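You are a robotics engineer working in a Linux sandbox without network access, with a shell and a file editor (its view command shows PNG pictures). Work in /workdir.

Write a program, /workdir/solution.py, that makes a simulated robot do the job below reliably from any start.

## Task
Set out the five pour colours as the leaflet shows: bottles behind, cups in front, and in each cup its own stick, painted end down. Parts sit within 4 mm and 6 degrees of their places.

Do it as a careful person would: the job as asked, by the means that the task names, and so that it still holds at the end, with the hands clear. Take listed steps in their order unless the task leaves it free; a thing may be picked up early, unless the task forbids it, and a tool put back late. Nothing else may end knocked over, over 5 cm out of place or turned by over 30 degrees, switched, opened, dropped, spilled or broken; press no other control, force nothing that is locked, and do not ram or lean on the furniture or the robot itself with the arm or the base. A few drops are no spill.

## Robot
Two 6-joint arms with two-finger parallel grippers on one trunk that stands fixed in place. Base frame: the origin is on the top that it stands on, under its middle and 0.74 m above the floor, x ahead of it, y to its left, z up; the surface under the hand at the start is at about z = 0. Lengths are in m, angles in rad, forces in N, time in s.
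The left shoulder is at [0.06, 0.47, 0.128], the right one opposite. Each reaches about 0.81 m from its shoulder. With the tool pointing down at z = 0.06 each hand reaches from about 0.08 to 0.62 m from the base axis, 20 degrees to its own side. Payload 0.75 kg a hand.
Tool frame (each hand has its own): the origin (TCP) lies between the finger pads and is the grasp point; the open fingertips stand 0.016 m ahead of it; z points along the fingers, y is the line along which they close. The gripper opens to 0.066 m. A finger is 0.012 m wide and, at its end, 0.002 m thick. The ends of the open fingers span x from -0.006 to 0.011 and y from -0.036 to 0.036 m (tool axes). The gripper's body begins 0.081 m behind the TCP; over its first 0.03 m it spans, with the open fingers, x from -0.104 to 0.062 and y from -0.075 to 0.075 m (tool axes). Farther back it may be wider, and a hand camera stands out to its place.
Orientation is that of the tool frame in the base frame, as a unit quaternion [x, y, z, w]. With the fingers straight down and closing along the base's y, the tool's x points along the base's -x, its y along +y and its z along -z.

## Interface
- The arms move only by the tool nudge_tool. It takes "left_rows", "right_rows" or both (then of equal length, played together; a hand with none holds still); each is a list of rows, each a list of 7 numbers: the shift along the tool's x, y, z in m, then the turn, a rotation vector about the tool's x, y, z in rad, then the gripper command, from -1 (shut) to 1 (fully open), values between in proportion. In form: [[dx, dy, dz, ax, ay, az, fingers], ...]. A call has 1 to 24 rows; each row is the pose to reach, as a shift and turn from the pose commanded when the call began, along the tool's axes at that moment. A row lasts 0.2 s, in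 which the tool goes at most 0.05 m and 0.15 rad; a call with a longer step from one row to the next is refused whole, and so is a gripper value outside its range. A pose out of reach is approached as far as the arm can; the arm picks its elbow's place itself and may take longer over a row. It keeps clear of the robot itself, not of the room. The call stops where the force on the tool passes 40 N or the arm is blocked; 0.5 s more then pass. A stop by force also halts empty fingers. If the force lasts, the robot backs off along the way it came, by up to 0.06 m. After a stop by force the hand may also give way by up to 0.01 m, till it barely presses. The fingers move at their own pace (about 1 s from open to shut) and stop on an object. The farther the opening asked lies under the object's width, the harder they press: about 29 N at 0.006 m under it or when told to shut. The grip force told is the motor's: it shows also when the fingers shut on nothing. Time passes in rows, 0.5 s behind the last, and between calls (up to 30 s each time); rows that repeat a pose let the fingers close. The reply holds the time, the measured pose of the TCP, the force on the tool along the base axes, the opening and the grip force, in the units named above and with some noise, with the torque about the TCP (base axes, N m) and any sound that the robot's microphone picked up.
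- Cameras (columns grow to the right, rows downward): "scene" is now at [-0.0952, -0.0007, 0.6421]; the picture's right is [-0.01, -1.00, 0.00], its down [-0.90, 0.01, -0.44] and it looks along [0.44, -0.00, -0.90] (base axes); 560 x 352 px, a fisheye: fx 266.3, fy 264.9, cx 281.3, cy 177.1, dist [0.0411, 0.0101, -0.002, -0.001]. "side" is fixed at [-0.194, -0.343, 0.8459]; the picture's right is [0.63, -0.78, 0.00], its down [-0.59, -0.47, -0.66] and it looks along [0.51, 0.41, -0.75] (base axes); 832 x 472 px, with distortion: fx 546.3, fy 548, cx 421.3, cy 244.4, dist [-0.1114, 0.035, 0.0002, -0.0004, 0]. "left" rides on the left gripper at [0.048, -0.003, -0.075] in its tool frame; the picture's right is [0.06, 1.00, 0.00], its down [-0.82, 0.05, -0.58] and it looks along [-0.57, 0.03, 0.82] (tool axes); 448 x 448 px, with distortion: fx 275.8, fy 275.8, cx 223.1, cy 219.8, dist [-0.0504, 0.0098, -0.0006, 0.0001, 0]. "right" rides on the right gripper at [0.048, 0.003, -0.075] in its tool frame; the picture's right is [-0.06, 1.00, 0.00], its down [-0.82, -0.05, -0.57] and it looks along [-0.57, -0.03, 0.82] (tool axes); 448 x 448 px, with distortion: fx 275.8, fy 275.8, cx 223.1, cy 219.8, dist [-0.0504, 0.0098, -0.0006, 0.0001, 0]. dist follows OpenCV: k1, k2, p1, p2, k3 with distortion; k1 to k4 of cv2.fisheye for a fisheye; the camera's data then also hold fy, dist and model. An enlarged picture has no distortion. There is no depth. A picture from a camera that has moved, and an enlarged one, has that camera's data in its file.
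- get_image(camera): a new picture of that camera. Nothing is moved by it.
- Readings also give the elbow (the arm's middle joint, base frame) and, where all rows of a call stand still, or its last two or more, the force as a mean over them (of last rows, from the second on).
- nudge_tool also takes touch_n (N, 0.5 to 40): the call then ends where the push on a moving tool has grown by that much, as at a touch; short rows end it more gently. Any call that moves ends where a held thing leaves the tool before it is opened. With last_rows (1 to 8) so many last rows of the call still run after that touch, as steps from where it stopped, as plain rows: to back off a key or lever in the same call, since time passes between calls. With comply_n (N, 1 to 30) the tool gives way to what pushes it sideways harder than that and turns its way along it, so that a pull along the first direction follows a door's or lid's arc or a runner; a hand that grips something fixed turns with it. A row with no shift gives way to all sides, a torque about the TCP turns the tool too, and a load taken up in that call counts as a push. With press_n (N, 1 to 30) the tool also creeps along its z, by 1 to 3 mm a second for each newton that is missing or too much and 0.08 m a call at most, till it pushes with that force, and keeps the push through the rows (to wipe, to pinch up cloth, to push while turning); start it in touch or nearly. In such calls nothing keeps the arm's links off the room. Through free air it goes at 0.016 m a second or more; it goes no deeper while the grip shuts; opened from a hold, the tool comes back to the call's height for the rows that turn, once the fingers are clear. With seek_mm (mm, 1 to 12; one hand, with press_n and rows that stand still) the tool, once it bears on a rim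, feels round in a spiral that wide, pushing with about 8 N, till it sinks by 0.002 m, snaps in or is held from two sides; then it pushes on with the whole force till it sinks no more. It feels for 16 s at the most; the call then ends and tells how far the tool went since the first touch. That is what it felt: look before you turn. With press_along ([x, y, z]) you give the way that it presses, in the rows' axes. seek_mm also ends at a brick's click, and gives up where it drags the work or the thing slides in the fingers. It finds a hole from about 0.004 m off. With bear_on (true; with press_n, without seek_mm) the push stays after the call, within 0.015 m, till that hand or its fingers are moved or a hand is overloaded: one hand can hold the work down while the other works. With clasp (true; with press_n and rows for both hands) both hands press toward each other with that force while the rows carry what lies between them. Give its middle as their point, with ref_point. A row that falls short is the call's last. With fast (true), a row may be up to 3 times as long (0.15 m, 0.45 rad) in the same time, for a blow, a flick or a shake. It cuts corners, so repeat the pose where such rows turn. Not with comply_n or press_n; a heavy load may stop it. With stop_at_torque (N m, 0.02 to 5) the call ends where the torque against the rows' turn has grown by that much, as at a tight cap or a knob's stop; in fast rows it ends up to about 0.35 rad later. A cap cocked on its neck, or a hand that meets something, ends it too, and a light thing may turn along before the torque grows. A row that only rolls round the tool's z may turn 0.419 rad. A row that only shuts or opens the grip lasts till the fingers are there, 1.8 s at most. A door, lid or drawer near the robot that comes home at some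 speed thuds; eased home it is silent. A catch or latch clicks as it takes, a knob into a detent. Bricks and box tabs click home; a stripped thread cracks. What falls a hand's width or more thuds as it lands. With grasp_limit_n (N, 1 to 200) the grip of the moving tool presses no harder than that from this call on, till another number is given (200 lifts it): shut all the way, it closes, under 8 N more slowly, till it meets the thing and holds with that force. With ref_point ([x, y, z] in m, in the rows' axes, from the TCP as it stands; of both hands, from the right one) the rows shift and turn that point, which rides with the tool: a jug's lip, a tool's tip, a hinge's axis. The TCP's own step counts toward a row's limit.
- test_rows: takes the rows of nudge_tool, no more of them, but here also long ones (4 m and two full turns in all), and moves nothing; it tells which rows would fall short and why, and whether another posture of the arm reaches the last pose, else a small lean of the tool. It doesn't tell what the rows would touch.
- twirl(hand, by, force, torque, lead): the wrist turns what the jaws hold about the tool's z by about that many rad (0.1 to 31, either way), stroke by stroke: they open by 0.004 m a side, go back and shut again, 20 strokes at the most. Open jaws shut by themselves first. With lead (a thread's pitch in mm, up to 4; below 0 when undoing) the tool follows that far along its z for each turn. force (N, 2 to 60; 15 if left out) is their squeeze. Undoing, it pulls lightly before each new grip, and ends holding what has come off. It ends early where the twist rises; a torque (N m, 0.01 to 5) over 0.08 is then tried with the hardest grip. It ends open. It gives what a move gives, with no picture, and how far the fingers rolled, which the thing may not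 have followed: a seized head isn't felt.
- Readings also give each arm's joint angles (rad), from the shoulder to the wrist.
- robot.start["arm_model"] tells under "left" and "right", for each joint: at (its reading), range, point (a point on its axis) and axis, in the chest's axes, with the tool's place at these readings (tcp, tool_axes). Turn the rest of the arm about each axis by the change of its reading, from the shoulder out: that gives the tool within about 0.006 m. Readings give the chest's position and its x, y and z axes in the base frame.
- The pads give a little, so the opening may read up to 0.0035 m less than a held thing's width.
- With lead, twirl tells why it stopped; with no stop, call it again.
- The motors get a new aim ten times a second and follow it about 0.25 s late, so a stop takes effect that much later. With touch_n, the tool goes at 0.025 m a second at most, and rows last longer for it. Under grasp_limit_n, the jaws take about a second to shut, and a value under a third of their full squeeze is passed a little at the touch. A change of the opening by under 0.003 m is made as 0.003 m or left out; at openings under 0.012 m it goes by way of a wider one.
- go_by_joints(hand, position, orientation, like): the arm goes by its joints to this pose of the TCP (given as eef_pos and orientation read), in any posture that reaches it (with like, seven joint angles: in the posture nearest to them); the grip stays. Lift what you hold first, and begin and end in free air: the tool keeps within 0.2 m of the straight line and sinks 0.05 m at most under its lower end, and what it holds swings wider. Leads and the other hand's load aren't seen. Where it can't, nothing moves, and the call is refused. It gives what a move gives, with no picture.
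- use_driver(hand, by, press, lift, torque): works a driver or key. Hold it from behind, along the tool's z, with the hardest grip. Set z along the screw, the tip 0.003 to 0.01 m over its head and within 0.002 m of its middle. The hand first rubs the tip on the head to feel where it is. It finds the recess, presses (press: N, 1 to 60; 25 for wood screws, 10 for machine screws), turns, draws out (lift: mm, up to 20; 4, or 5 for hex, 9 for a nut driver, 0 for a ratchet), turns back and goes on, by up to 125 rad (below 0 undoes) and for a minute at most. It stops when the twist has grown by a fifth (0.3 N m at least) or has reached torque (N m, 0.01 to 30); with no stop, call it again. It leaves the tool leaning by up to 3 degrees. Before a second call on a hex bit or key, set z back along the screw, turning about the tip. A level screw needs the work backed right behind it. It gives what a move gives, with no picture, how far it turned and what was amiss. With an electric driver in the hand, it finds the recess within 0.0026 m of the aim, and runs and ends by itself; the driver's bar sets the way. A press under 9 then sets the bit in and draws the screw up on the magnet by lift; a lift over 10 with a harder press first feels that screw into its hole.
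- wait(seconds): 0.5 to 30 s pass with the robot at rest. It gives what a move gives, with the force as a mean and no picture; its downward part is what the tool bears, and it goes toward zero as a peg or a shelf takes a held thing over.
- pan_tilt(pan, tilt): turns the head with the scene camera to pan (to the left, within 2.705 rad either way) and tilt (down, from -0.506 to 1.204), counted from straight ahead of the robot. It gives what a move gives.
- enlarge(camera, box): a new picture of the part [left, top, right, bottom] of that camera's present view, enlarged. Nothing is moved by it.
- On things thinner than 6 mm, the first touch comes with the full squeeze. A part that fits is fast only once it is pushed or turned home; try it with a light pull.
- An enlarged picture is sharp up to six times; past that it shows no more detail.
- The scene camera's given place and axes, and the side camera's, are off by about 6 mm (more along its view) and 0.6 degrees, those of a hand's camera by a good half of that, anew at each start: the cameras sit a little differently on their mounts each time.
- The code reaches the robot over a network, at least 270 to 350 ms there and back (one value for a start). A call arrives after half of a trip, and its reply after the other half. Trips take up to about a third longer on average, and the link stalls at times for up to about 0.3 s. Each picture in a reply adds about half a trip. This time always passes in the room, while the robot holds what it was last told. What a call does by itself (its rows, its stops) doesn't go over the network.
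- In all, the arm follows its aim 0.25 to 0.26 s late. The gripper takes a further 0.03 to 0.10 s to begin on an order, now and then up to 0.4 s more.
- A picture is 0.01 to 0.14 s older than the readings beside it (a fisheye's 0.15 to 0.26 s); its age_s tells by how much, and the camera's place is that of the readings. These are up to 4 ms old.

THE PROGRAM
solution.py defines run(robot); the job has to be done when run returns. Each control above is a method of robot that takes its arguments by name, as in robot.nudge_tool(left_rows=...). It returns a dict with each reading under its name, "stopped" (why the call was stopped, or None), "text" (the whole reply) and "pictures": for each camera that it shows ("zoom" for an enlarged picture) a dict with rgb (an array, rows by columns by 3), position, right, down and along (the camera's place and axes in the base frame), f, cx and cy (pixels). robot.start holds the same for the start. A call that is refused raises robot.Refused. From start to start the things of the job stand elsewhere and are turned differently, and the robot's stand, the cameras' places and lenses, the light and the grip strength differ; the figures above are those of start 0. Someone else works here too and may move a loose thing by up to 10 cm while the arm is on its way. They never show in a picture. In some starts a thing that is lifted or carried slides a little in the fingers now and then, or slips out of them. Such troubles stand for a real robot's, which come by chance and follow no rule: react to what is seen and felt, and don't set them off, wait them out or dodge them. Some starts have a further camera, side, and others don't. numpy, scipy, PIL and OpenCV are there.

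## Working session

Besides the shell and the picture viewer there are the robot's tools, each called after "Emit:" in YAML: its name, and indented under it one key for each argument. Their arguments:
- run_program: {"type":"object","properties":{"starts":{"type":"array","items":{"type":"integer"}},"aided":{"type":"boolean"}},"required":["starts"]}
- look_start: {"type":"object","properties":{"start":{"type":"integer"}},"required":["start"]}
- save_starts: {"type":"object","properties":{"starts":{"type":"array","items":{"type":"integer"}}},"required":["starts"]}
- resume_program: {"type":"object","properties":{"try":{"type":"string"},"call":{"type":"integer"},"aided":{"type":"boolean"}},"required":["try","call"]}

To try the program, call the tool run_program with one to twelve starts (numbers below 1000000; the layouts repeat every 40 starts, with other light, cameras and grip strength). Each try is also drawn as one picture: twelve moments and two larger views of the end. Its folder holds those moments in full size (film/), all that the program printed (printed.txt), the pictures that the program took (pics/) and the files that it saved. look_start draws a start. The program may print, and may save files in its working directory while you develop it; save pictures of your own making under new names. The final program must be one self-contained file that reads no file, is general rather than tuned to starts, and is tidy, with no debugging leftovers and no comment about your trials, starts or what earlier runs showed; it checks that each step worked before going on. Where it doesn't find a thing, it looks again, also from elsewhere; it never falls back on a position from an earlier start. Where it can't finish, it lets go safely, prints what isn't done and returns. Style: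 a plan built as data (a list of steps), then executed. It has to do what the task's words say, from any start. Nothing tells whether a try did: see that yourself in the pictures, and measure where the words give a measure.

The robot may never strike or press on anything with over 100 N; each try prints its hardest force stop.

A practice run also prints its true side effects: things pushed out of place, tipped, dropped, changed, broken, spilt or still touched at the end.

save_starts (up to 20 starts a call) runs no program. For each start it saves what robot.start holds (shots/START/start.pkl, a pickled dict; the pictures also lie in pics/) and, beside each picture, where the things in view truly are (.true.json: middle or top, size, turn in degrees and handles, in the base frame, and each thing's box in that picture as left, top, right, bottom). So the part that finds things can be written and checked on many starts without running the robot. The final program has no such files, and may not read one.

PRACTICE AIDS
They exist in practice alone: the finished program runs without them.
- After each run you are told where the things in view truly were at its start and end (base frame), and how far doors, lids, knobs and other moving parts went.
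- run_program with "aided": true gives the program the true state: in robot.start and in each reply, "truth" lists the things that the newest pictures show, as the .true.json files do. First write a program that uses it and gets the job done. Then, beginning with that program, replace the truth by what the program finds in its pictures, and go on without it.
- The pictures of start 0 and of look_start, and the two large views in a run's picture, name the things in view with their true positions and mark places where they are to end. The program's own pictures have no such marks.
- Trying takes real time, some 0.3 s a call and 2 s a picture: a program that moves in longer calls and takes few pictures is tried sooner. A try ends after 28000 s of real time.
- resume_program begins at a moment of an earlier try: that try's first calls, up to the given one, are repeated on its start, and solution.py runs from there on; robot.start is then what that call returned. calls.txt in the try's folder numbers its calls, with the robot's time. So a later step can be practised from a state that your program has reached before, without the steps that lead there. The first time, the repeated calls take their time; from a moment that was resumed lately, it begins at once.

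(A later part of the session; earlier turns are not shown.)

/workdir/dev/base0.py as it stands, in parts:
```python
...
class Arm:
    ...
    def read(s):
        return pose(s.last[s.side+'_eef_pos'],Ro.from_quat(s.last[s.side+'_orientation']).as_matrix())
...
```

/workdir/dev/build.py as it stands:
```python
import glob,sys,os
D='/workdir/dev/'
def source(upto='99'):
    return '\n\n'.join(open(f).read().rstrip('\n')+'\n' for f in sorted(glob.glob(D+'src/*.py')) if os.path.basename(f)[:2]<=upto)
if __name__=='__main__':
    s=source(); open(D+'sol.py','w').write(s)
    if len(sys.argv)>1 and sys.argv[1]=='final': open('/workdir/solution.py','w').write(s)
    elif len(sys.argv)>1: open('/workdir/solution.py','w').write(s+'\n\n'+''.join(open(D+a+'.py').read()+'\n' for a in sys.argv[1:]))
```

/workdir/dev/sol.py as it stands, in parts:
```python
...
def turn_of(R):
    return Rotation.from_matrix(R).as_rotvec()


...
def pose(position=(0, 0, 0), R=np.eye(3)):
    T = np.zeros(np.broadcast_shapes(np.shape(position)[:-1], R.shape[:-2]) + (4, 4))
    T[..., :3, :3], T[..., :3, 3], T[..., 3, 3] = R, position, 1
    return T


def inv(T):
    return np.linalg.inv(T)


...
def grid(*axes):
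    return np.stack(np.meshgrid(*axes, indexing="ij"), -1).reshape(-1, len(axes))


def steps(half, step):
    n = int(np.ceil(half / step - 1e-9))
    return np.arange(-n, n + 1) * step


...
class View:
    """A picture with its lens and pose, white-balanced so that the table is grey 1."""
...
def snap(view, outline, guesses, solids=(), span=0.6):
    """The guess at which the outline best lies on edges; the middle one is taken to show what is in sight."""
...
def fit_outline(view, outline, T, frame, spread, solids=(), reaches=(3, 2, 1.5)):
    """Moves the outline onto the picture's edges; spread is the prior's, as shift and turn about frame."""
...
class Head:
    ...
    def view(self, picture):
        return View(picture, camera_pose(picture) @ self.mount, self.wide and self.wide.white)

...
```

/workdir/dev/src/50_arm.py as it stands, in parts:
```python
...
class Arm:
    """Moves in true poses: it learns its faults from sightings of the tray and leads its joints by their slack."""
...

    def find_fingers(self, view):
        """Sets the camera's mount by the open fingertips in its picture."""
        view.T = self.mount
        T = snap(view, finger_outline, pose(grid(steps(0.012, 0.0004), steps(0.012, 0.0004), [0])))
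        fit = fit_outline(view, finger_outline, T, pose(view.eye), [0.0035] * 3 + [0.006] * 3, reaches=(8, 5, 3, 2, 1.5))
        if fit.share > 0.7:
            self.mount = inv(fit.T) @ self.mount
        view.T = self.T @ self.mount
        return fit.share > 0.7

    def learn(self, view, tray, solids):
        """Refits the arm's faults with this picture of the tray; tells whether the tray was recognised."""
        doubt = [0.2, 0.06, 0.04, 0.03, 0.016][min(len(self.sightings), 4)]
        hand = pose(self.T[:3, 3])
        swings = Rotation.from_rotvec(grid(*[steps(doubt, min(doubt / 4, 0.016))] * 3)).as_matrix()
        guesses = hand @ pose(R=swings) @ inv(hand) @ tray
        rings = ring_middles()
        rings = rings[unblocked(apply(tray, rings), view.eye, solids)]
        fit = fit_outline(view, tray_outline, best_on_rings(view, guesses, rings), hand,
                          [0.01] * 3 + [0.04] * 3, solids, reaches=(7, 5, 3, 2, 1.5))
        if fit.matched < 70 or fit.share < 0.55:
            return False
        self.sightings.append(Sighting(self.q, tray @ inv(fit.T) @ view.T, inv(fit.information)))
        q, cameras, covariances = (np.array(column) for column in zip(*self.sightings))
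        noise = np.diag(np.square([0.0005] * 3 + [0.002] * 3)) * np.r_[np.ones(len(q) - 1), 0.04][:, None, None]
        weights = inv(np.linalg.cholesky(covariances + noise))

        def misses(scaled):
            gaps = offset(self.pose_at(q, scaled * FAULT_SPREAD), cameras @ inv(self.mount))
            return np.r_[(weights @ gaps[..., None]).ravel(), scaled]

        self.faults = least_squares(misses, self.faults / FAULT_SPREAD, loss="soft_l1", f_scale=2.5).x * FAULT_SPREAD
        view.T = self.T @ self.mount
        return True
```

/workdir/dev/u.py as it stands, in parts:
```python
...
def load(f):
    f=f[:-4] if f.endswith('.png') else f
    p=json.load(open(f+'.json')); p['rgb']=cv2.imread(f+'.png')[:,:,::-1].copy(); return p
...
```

View /workdir/dev/m.png

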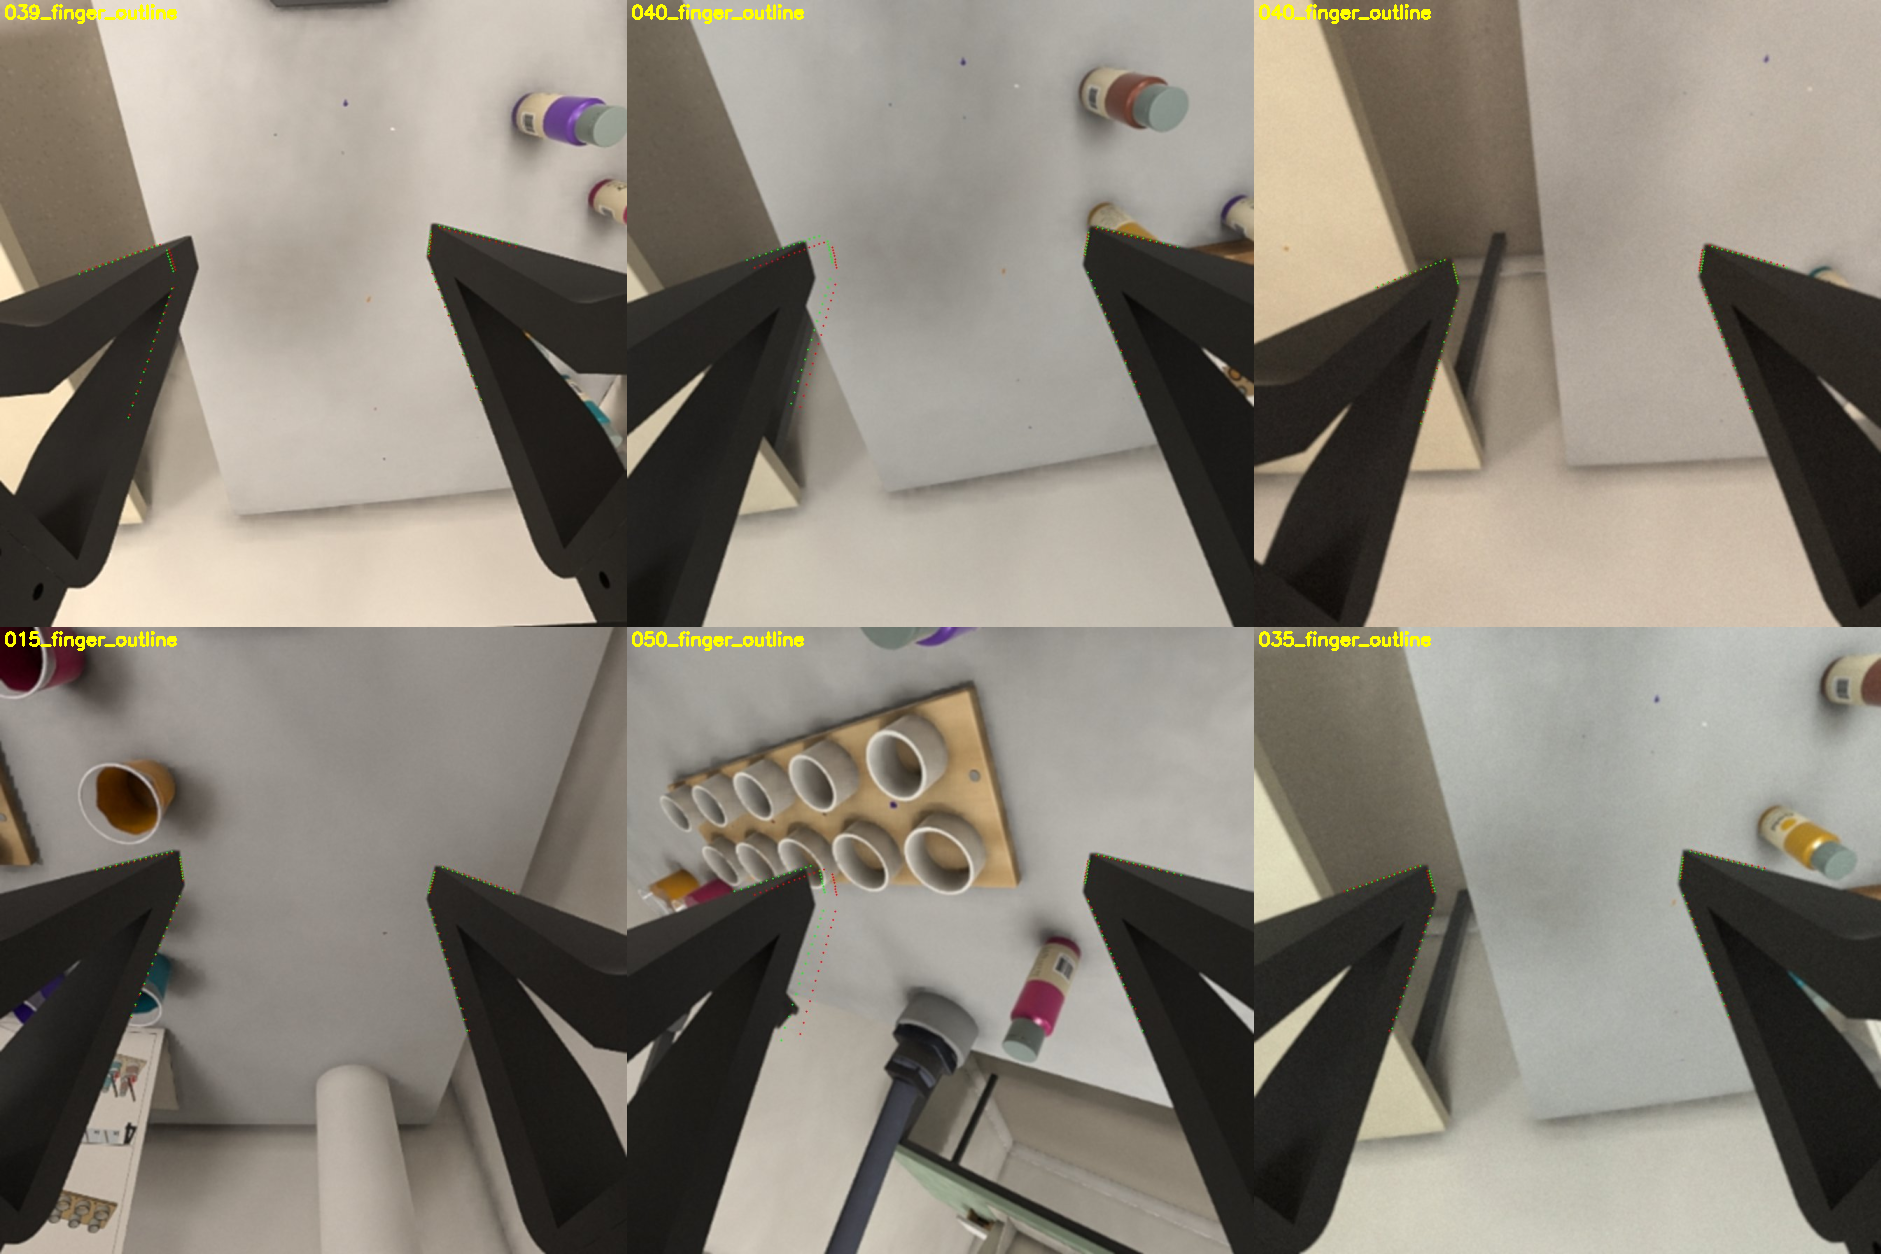

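```bash
cd /workdir/dev; rm resume.txt; cat u.py | head -40; python3 - <<'E'
import re
p='/workdir/dev/src/50_arm.py'; s=open(p).read()
old=s[s.index('    def find_fingers'):s.index('    def learn')]
new='''    def find_fingers(self, view):
        """Sets the camera's mount by the open fingertips in its picture."""
        view.T = self.mount
        shifts = grid(steps(0.013, 0.0006), steps(0.013, 0.0006), steps(0.018, 0.002)) @ self.mount[:3, :3].T
        T = snap(view, finger_outline, pose(shifts), span=1.5)
        fit = fit_outline(view, finger_outline, T, pose(view.eye), [0.005] * 3 + [0.006] * 3, reaches=(8, 5, 3, 2, 1.5))
        if fit.share > 0.85:
            self.mount = inv(fit.T) @ self.mount
        view.T = self.T @ self.mount
        return fit.share > 0.85

'''
open(p,'w').write(s.replace(old,new))
E
python3 build.py; cat > ff.py <<'E'
import pickle,time; import sol; from sol import *
np.set_printoptions(precision=1,suppress=True)
class R: pass
_f=sol.fit_outline; L=[]
def f(*a,**k): r=_f(*a,**k); L.append(r); return r
sol.fit_outline=f
for n in range(40):
    r=R(); r.start=pickle.load(open(f'/workdir/shots/{n}/start.pkl','rb')); out=[]
    for side in('left','right'):
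        a=Arm(r,side); m=a.mount; t=time.time(); ok=a.find_fingers(View(r.start['pictures'][side],a.T@a.mount))
        d=inv(m)@a.mount; out.append('%s %.2f %s %s %.1fs'%(ok,L[-1].share,d[:3,3]*1e3,turn_of(d[:3,:3])*1e3,time.time()-t))
    print(n,*out)
E
python3 ff.py
```

```text
import sys; sys.path.insert(0,'/workdir/dev')
import json,glob,pickle,time,re
from sol import *
from mont import mont
np.set_printoptions(precision=1,suppress=True,linewidth=190)
def load(f):
    f=f[:-4] if f.endswith('.png') else f
    p=json.load(open(f+'.json')); p['rgb']=cv2.imread(f+'.png')[:,:,::-1].copy(); return p
def lv(f): p=load(f); return View(p,camera_pose(p))
def truth(i):
    th={}
    for f in glob.glob(f'/workdir/shots/{i%40}/pics/*.true.json'):
        for t in json.load(open(f))['things']:
            n=t['name']; c=[c for c in PAINTS if c in n.split()]; k=[k for k in('bottle','cup','stick') if k in n]
            th[(k[0],c[0]) if c else n]=np.array(t['centre'])
    return th
def bgr(v,sc=1): return cv2.resize(np.clip(v.rgb[:,:,::-1]*170,0,255).astype(np.uint8),None,fx=sc,fy=sc,interpolation=cv2.INTER_CUBIC)
def dots(im,uv,sc=1,col=(0,255,0),r=1):
    for u in uv: cv2.circle(im,tuple(int(round(x)) for x in np.clip((u+0.5)*sc-0.5,-9999,9999)),r,col,-1)
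    return im
def crop(im,c,h):
    x,y=int(c[0]),int(c[1]); return cv2.copyMakeBorder(im,h,h,h,h,0)[max(y,0):max(y,0)+2*h,max(x,0):max(x,0)+2*h]
0 False 0.78 [-0.  0.  0.] [0. 0. 0.] 0.6s True 0.97 [ 0.4 -0.8 -2.7] [-1.3  0.8  4.7] 0.4s
1 True 0.99 [-0.6  3.  -1.2] [ 2.2  0.9 -3.3] 0.4s True 0.90 [-1.4  3.8  7.1] [-1.5  9.9 -1.3] 0.4s
2 True 0.97 [-0.9 -0.3 -0.6] [ 1.9  0.9 -3.3] 0.4s True 0.96 [ 0.7 -4.2  0.8] [-2.2 -0.9  1.1] 0.5s
3 True 1.00 [ 0.2 -1.4 -4.3] [-4.5 -1.7  1.3] 0.4s True 1.00 [0.2 0.8 0.1] [-5.  -3.4  3.3] 0.4s
4 True 1.00 [-3.  -2.6 -0.4] [-1.8 -0.9  5.6] 0.4s True 1.00 [-1.3  0.9 -7.5] [ 1.1 -5.6 -0.6] 0.5s
5 True 1.00 [ 1.8 -2.6 -2.3] [ 0.9 -0.5 -2.9] 0.4s True 0.94 [-1.5 -5.9 -2.3] [-6.4 -3.9  2. ] 0.4s
6 True 1.00 [2.  3.  3.2] [ 0.1  1.5 -0.8] 0.4s True 1.00 [ 2.2 -1.4 -2.8] [-4.   0.3  1.7] 0.4s
7 True 0.92 [-1.1  0.4 -1.3] [-2.7 -0.3 -4.1] 0.4s True 1.00 [-1.  -0.2 -2. ] [-3.4 -5.1  4.2] 0.4s
8 True 1.00 [ 1.7 -2.9 -5.9] [-2.4  0.7  1.7] 0.4s True 0.99 [1.5 1.3 7.5] [-3.7 -1.1 -1.5] 0.4s
9 True 0.99 [ 0.2  1.1 -0.4] [-0.   5.8 -4.9] 0.4s True 0.99 [-0.4  0.6  5.8] [-0.8  6.9 -0.7] 0.4s
10 True 0.99 [ 0.8  3.  -0.5] [-10.3   5.9  -0.4] 0.4s True 0.99 [1.4 1.1 2.7] [-1.7 -1.2 -4.5] 0.4s
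11 True 0.89 [ 0.4 -0.3  5.7] [-8.2  3.8  8.6] 0.4s True 0.97 [-3.2  4.3 -2. ] [-0.2 -8.6  7.4] 0.4s
12 False 0.85 [ 0. -0.  0.] [ 0. -0.  0.] 0.5s True 0.99 [-2.4  6.  14.1] [ 3.8 -2.8 -0.6] 0.4s
13 True 0.94 [ 1.1 -1.   4.4] [ 1.4 -5.3 -3.7] 0.4s True 1.00 [-0.1  0.3  0.4] [ 0.9 -4.6  3.3] 0.4s
14 True 1.00 [ 3.3 -3.6 -5. ] [-4.3  6.7  3.6] 0.4s True 1.00 [-0.4  0.4 -0.9] [-4.4  4.2  5.8] 0.4s
15 True 1.00 [ 0.7 -0.3  1.2] [ 0.9  1.6 -3. ] 0.4s True 0.94 [2.4 0.6 5.7] [1.7 2.6 6.3] 0.4s
16 True 1.00 [-1.   2.9  6.8] [-3.1  1.4 -1. ] 0.4s True 1.00 [-0.2 -2.5  3.9] [-2.4  3.  -5.4] 0.4s
17 True 1.00 [-0.7  1.4 -4.1] [-0.9  3.2 -0.9] 0.5s True 0.96 [0.7 2.8 4.3] [-4.7  3.6  0.8] 0.4s
18 True 0.97 [-2.9 -1.   0.4] [-5.2  4.8  3.9] 0.4s True 1.00 [ 2.6 -1.5  2.2] [-0.2  0.8  4. ] 0.4s
19 True 0.90 [ 0.4  2.2 -0.3] [-1.7  2.3 -0.6] 0.4s True 0.99 [-0.5 -2.6  8.8] [ 0.4 -5.1 -1.2] 0.5s
20 True 1.00 [ 2.3 -4.  -0.4] [-4.4  4.3 -1.3] 0.4s True 0.99 [ 0.2  0.7 -1.4] [ 2.2 -8.4  6.5] 0.4s
21 True 1.00 [-1.4  0.7  0.7] [-2.5  0.6  0.2] 0.4s True 0.97 [-2.6  0.7  4.7] [ 2.7 -7.9 -0.6] 0.4s
22 True 1.00 [ 1.1 -5.8  2. ] [-6.4  3.9  4.3] 0.5s True 1.00 [ 2.5  0.3 -0.6] [-2.  10.2  0.4] 0.4s
23 True 1.00 [ 0.  -2.7  0.6] [-8.7 -0.8 -5.3] 0.4s True 1.00 [ 1.9 -2.7  3.5] [ 1.9 -4.8 -0.3] 0.4s
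24 True 1.00 [ 2.9 -0.4 -0.6] [-4.4  1.7 -6.7] 0.4s True 1.00 [  0.7   2.6 -10.1] [-0.3 -1.5 -7.8] 0.5s
25 True 1.00 [1.9 0.1 0.2] [-4.6  2.8  3. ] 0.5s True 1.00 [ 1.7 -2.1  2. ] [ 1.1 -3.1  3.4] 0.4s
26 True 0.96 [ 5.9 -1.  -2.1] [ 0.6  1.2 -3. ] 0.4s True 1.00 [0.5 0.6 1.9] [1.6 2.7 5.4] 0.4s
27 False 0.79 [-0.  0.  0.] [ 0. -0.  0.] 0.5s True 0.93 [ 1.6 -1.4 -0.2] [-1.3 -1.6  8.2] 0.4s
28 True 1.00 [0.1 0.2 5.1] [-9.6  3.6  5.8] 0.4s True 0.99 [-1.8 -2.   4. ] [-2.5 -8.2  8.6] 0.4s
29 True 0.99 [2.8 1.4 0.4] [-0.2  6.5 -2.9] 0.5s True 1.00 [0.1 0.5 3.5] [ 1.5 -3.9  3.8] 0.6s
30 True 1.00 [ 0.4  1.5 -6.2] [-3.7  2.9 -0.7] 0.5s True 1.00 [ 2.3 -0.5  7.6] [-6.9  2.3  7.2] 0.5s
31 True 0.92 [1.6 3.8 3. ] [ 1.  -1.6  1.8] 0.5s True 1.00 [-0.3  0.8  1.7] [-4.1  0.   7.9] 0.5s
32 True 0.86 [ 1.2 -0.1  5.1] [-2.   2.4  4.1] 0.6s True 1.00 [ 2.5  2.2 -0.2] [ 2.2 -1.6  3.5] 0.5s
33 True 1.00 [ 2.4 -2.5 -7.1] [-3.1  3.1  0.5] 0.5s True 0.99 [ 1.6  0.5 -3.9] [ 0.1 -3.1  7.2] 0.5s
34 True 1.00 [1.4 1.4 0.4] [-1.4  0.4 -4.4] 0.6s True 0.99 [-1.5  0.3 -5.2] [ 0.3 -5.   4.7] 0.5s
35 True 0.97 [ 1.7 -0.5  1. ] [ 0.2 12.7 -2.5] 0.5s True 0.99 [1.4 0.7 0.7] [1.4 2.1 2.5] 0.5s
36 True 1.00 [-0.8 -4.9 -4.3] [-9.4 11.1  0.8] 0.6s True 1.00 [-3.  -4.3 -3.9] [-3.2 -1.4 -3.3] 0.5s
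37 True 0.97 [-0.2  1.9 -3. ] [-1.3  6.1  2.1] 0.5s True 1.00 [-2.4 -1.8  6.1] [-4.2  5.5 -0.2] 0.5s
38 True 0.93 [-3.   8.2  1.9] [-2.9 -3.4  3. ] 0.5s True 1.00 [ 1.6 -3.3 -2.7] [ 1.2 -0.9  7.6] 0.5s
39 True 0.97 [-0.2 -0.8  4.6] [-5.   8.4  9.3] 0.5s True 0.97 [ 1.5  0.7 -0.9] [-3.5  3.3  2.1] 0.5s
```

```bash
cd /workdir/runs; for f in 01[5-9]_start*/log.txt 020_*/log.txt; do awk -v F=$f '/PICK/{p=$0} /fingers/{g=$1} /held thing left/&&/TROUBLE/{print F, "|", substr(p,1,60), "| shut", g, "|", $1, $7,$8,$9,$10}' $f; done; echo; grep -H "REVIEW" 01[5-9]_start*/log.txt 020_*/log.txt | cut -c1-200 | head -30
```

```text
015_start5/log.txt | 220/488s  PICK left the copper bottle tilt 30 cost 0.8 [ 182 | shut 230/513s | 231/516s stopped in row 6
017_start20/log.txt | 976/1766s  PICK left the teal cup tilt -60 cost 3.0 [126.8   | shut 986/1793s | 987/1796s stopped in row 9
020_start13/log.txt | 121/270s  PICK left the teal bottle tilt -0 cost 0.4 [131.1  | shut 128/287s | 131/294s stopped in row 10
020_start24/log.txt | 59/145s  PICK right the violet bottle tilt 10 cost 0.5 [ 241 | shut 65/160s | 68/167s stopped in row 11

015_start5/log.txt:426/886s   REVIEW [('the copper bottle', 'err [ 0.6  0.8 -0.5] tilt 90.0/90')]
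017_start12/log.txt:291/629s   REVIEW [('the copper cup', 'err [1.7 1.4 0. ] tilt 0.0/0')]
017_start20/log.txt:1246/2235s   REVIEW [('the gold cup', ''), ('the gold stick', 'err [ 0.9 -2.3 -0. ] tilt 90.0/90')]
```

```bash
cd /workdir/runs; for f in 017_start*/log.txt 020_*/log.txt; do awk -v F=$f '/PICK/{p=$0} /hold (True|False)/{s=$0; gsub(/[\[\]]/," ",s); n=split(s,a," "); if(a[3]=="False"||a[4]^2+a[6]^2>25) print F, "|", substr(p,1,52), "|", $0}' $f; done | cut -c1-190; grep -c TROUBLE 020_*/log.txt
```

```text
017_start10/log.txt | 456/968s  PICK left the gold stick tilt 45 cost 3.3  | 470/1003s    hold True [-0.8 -1.4 -5.5  5.5 46.  -7.3]
017_start11/log.txt | 340/734s  PICK right the violet stick tilt 62 cost 3 | 365/800s    hold True [  7.6   1.9  -3.3 -21.   41.1   1.5]
017_start11/log.txt | 419/919s  PICK right the gold stick tilt 15 cost 1.7 | 431/948s    hold True [ 1.5 -0.4 -5.3  9.  21.8 17.5]
017_start12/log.txt | 388/833s  PICK right the copper stick tilt 62 cost 3 | 409/891s    hold True [-6.   0.6  6.  -0.6  3.2 -7.2]
017_start12/log.txt | 388/833s  PICK right the copper stick tilt 62 cost 3 | 413/899s    hold True [ 6.3 -1.  -3.1  2.4  4.7  9.3]
017_start12/log.txt | 453/974s  PICK left the berry stick tilt 45 cost 2.6 | 467/1008s    hold True [ -2.8  -3.5  -6.   22.2  35.4 -14.7]
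017_start14/log.txt | 417/932s  PICK right the gold stick tilt 15 cost 1.8 | 429/961s    hold True [  2.5   0.1 -12.1   4.   43.1  13.6]
017_start14/log.txt | 417/932s  PICK right the gold stick tilt 15 cost 1.8 | 432/964s    hold True [-1.1  0.1  5.8  3.3 -1.6  5.9]
017_start15/log.txt | 349/741s  PICK right the violet stick tilt 62 cost 3 | 369/792s    hold True [-2.5 -0.1 -4.5  1.4  5.   1.1]
017_start15/log.txt | 426/913s  PICK left the gold stick tilt 45 cost 3.2  | 439/944s    hold True [ -4.1  -4.   -6.3  18.3  23.5 -19.1]
017_start16/log.txt | 399/879s  PICK left the gold stick tilt 45 cost 3.4  | 413/913s    hold True [ 0.1 -1.2 -5.4  9.8 29.   2.4]
017_start17/log.txt | 352/746s  PICK right the violet stick tilt 62 cost 3 | 373/809s    hold True [-3.4  0.7  5.  -1.   5.2 -8.1]
017_start17/log.txt | 391/838s  PICK right the copper stick tilt 62 cost 3 | 412/898s    hold True [-3.4  0.6  4.7 -0.9  4.5 -7. ]
017_start17/log.txt | 431/930s  PICK right the gold stick tilt 15 cost 1.7 | 443/957s    hold True [ 2.3  0.3 -7.6  2.3 45.4 15.1]
017_start17/log.txt | 459/984s  PICK left the berry stick tilt 45 cost 2.7 | 474/1020s    hold True [-0.5 -1.1 -6.4  9.2 36.5 -0.3]
017_start19/log.txt | 61/148s  PICK right the violet bottle tilt 10 cost 0 | 69/165s    hold True [ 3.6 -4.2 25.7 16.6  3.9 -4.1]
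017_start19/log.txt | 147/335s  PICK right the gold bottle tilt -0 cost 0. | 159/358s    hold True [  -9.7    2.6    2.4  -26.8 -109.9   -2.3]
017_start19/log.txt | 147/335s  PICK right the gold bottle tilt -0 cost 0. | 169/372s    hold True [ 17.4  -6.4  -0.3  77.7 212.5   2.1]
017_start19/log.txt | 181/392s  PICK right the copper bottle tilt -0 cost  | 203/435s    hold True [ 2.9 -1.7  8.7 22.9 45.1 -1.3]
017_start19/log.txt | 364/783s  PICK right the violet stick tilt 62 cost 3 | 371/800s    hold False [ 0.  0.  0. -0.  0. -0.]
017_start19/log.txt | 364/783s  PICK right the violet stick tilt 62 cost 3 | 377/808s    hold False [ 0.  0.  0. -0.  0. -0.]
017_start19/log.txt | 390/825s  PICK right the violet stick tilt -62 cost  | 401/854s    hold True [-5.  -0.5  1.5 -6.8  4.9  4. ]
017_start19/log.txt | 390/825s  PICK right the violet stick tilt -62 cost  | 411/882s    hold True [  2.2  -0.6 -13.    3.9   0.9   3. ]
017_start19/log.txt | 466/1007s  PICK right the gold stick tilt 15 cost 1. | 477/1033s    hold True [-3.1 -0.5 12.6  7.3 -5.5 17.6]
017_start19/log.txt | 466/1007s  PICK right the gold stick tilt 15 cost 1. | 480/1036s    hold True [  0.5   0.9   9.8   0.2 -16.3   8. ]
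017_start20/log.txt | 57/131s  PICK right the violet bottle tilt 10 cost 0 | 65/147s    hold True [ 3.5 -1.  23.5  9.7  4.5 -1.8]
017_start20/log.txt | 217/464s  PICK left the gold cup tilt 20 cost 0.7 [2 | 325/646s    hold True [-0.7 -0.5 -5.2  4.6 -4.6 -1.7]
017_start20/log.txt | 729/1330s  PICK right the gold cup tilt -45 cost 2.2 | 742/1362s    hold True [   0.5    2.2  -12.1  -13.5 -124.2  -13.4]
017_start20/log.txt | 729/1330s  PICK right the gold cup tilt -45 cost 2.2 | 744/1365s    hold True [ 10.7  -2.4  12.1  16.  288.9  13.1]
017_start20/log.txt | 1006/1822s  PICK left the teal cup tilt -45 cost 2.4 | 1015/1845s    hold True [  9.6  -0.2  15.7  -1.9 269.4  -2. ]
017_start20/log.txt | 1006/1822s  PICK left the teal cup tilt -45 cost 2.4 | 1022/1860s    hold True [  5.4   0.2   3.3  -2.3 103.7  -1.5]
017_start20/log.txt | 1202/2158s  PICK right the gold stick tilt -15 cost  | 1214/2186s    hold True [ -1.7   2.2  -7.4 -15.   -9.   22.8]
017_start20/log.txt | 1202/2158s  PICK right the gold stick tilt -15 cost  | 1225/2201s    hold True [  -5.9   -2.    -9.7   11.7 -127.6    2.2]
017_start20/log.txt | 1202/2158s  PICK right the gold stick tilt -15 cost  | 1229/2206s    hold False [ 0.  0.  0. -0. -0.  0.]
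017_start20/log.txt | 1202/2158s  PICK right the gold stick tilt -15 cost  | 1232/2208s    hold False [ 0.  0.  0. -0. -0.  0.]
017_start21/log.txt | 200/448s  PICK left the gold cup tilt -0 cost 0.3 [2 | 213/487s    hold True [ 0.1 -0.3 -6.8  5.  -4.5  0. ]
017_start22/log.txt | 348/719s  PICK right the violet stick tilt 62 cost 3 | 369/776s    hold True [ 0.  -0.3 -5.2 -0.6  6.6 -2.6]
020_start19/log.txt | 188/424s  PICK left the copper bottle tilt -0 cost 0 | 200/452s    hold True [ -5.5  -2.3  23.   30.2 -64.9   2.1]
020_start19/log.txt | 342/746s  PICK right the violet stick tilt 62 cost 3 | 349/764s    hold True [ -2.1  -2.6   6.   -0.6 -29.6 -32.5]
020_start24/log.txt | 484/961s  PICK right the copper stick tilt 62 cost 3 | 491/979s    hold False [ 0.  0.  0. -0.  0.  0.]
020_start24/log.txt | 484/961s  PICK right the copper stick tilt 62 cost 3 | 497/986s    hold False [ 0.  0.  0. -0.  0.  0.]
020_start24/log.txt | 510/1004s  PICK right the copper stick tilt 62 cost  | 521/1035s    hold True [ -2.9  -1.9   4.6  18.2 -39.9  22.6]
020_start5/log.txt | 389/845s  PICK left the gold stick tilt -30 cost 3.1 | 405/885s    hold True [ 5.6  2.4 -0.7 -5.9 14.7 15.4]
020_start10/log.txt:0
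020_start13/log.txt:1
020_start19/log.txt:0
020_start20/log.txt:0
020_start22/log.txt:0
020_start23/log.txt:1
020_start24/log.txt:36
020_start5/log.txt:0
```

```bash
cd /workdir/dev; cat sim.py; cat off.py | head -30
```

```text
# kinematic dry run of the whole job on the saved layouts: sim.py first last [seed]
from off import *
import collections
rng=np.random.default_rng(0); ST=collections.Counter(); G={}
def follow(s,path):
    path=np.array(path); job=G['job']
    if G.get('check',1):
        sol_=[x for x in job.obstacles(s,G.get('skip'))]
        gap=s.clearance(path,hand_spheres(max(s.opening,s.width)),sol_).min()
        if gap<-0.002: G['log'].append('GAP %.0f %s'%(gap*1e3,G['what']))
    G['way']+=norm(np.diff(np.r_[[s.q],path],axis=0)*JOINT_LEVERS).sum()
    if s.load: G['top']=max(G['top'],apply(s.pose_at(path)@s.hold,[[0,0,0]])[:,0,2].max())
    s.q=path[-1]+rng.normal(size=6)*.001
Arm.follow=follow; Arm.look=lambda s:None; Arm.learn=lambda s,*a:True
def fingers(s,o,**k): s.opening=o; s.width=o or G['width']
Arm.set_fingers=fingers
_take=Job.take
def take(s,arm,thing,T,c):
    G['width']=c.how.width; G['skip']=thing; _take(s,arm,thing,T,c); G['skip']=None
Job.take=take
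Job.look_at_load=lambda s,a,v=None:True
Scene.review=lambda s,h:[]; Scene.measure=lambda s,v,t,T,r:T
Scene.measure_in_cup=lambda s,t:pose(s.things['cup',t.colour].T[:3,3])@leaning_stick()
def recover(s):
    for a in s.arms: a.mishaps.append(a.q)
Job.recover=recover
def locate(s):
    for t in s.lost(): t.T=G['T0'][t.kind,t.colour]
Job.locate=locate
_route=sol.route
def route(*a):
    t=time.time()
    try: r=_route(*a); ST['stops%d'%len(r)]+=1; return r
    finally: G['rt'].append(time.time()-t)
sol.route=route
_t=Trouble.__init__
def ti(s,*a): _t(s,*a); G['log'].append('T:'+a[0]+' @'+G['what'])
Trouble.__init__=ti
sol.print=lambda *a:None
for n in('hand_over','put_aside'):
    def w(n=n,f=getattr(Job,n)):
        def g(s,*a): G['log'].append(n[:4]+':'+G['what']); return f(s,*a)
        return g
    setattr(Job,n,w())
_pick=Job.pick
def pick(s,t,c): G['picks'].append('%s%s%d'%(c.arm.side[0],t.kind[0],tilt(c.grasp))); _pick(s,t,c)
Job.pick=pick
def make(i,seed=0):
    global rng
    rng=np.random.default_rng(i*100+seed)
    sc,arms,shift=world(i); job=Job.__new__(Job); job.scene,job.arms,job.sought=sc,arms,[]
    job.head=sc.head=type('H',(),dict(zoom=lambda *a:None))()
    for a in arms:
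        T=a.T; a.faults=rng.normal(size=18)*FAULT_SPREAD*np.r_[[.5]*9,[.9]*3,[.5]*6]; a.q=a.joints_for(T)
    G.update(job=job,log=[],rt=[],way=0,top=0,picks=[],what='',T0={k:t.T for k,t in sc.things.items()},skip=None); return job,shift
if __name__=='__main__':
  for i in range(int(sys.argv[1]),int(sys.argv[2])):
    job,shift=make(i,int(sys.argv[3]) if len(sys.argv)>3 else 0); t0=time.time(); plan=[s for s in make_plan(job.scene) if job.scene.things[s[:2]].T is not None and (s.kind!='stick' or job.scene.things['cup',s.colour].T is not None)]
    job.sought=job.lost(); Job.locate=lambda s:[setattr(t,'T',G['T0'][t.kind,t.colour]) for t in s.lost()]
    for st in plan: G['what']=st.colour[:3]+st.kind[0]; job.carry_out(st)
    print(i,'%.2f'%shift,'undone',[s.colour+s.kind for s in plan if not job.is_done(s)],'t %.0f route %.0f max %.1f way %.1f top %.2f'%(time.time()-t0,sum(G['rt']),max(G['rt']),G['way'],G['top']),' '.join(G['picks']) if 'V' in os.environ else len(G['picks']),G['log'],flush=True)
  print(ST)
# offline world from truth
from u import *
import sol,os
class FakeRobot:
    def __init__(s,i): s.start=pickle.load(open(f'/workdir/shots/{i}/start.pkl','rb'))
def world(i):
    th=truth(i); sc=Scene(None); shift=th['stick','teal'][1]-0.037
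    sc.tray=pose([0.2955,0.15+shift,0]); sc.rack=pose([0.455,-0.043+shift,0]); sc.order=list(PAINTS)
    for f in glob.glob(f'/workdir/shots/{i}/pics/*.true.json'):
        for t in json.load(open(f))['things']:
            if 'leaflet' in t['name']: sc.card=pose(np.array(t['centre'])*[1,1,0],about(Z,np.radians(t['yaw']+90)))@pose(-X*0.0965)
    if sc.card is None: sc.card=pose([0.545,0.15+shift,0])
    for k,t in sc.things.items(): t.T=pose(th[k]*[1,1,0]+Z*RACK_FLOOR*(k[0]=='stick')) if k in th else None
    r=FakeRobot(i); arms=[Arm(r,s) for s in('left','right')]
    for a in arms: a.q=a.joints_for(pose([0.25,0.52*np.sign(SHOULDERS[a.side][1]),0.28],DOWN))
    return sc,arms,shift
def goal_of(sc,kind,col):
    if kind=='stick': return Goal(sc.tray@pose(socket_centre('cup',col)+[0,-0.012,0.004],about(X,-STICK_LEAN)@about(Z,np.pi/2)),np.array([0,0.012,0.08]))
    return Goal(sc.tray@pose(socket_centre(kind,col)),Z*(RINGS[kind].top-BOARD_TOP+0.008))
def tilt(g): return round(np.degrees(np.arctan2(-g[2,0],-g[2,2])))
if __name__=='__main__':
  for i in map(int,sys.argv[1:]):
    sc,arms,shift=world(i); print('layout',i,round(shift,2),[len(viewpoints(a,sc.tray,sc.solids(),5)) for a in arms]); t0=time.time()
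    for kind,cols in(('bottle',(2,3,1,4,0)),('cup',(4,3,2,1,0)),('stick',(1,2,0,4,3))):
        o=[]
        for c in cols:
            t=sc.things[kind,sc.order[c]]; g=goal_of(sc,kind,c); S=sc.solids(t)
            if t.T is None: continue
            if 'S' in os.environ and kind!='stick': t.T=g.T; continue
            ch=transfer(arms,t,STANDING[kind],t.T,g,S); s='%s %s %s %.1f'%(t.colour[:3],ch.arm.side[0] if ch.cost<9e9 else '-',tilt(ch.grasp) if ch.cost<9e9 else '',ch.cost)
```

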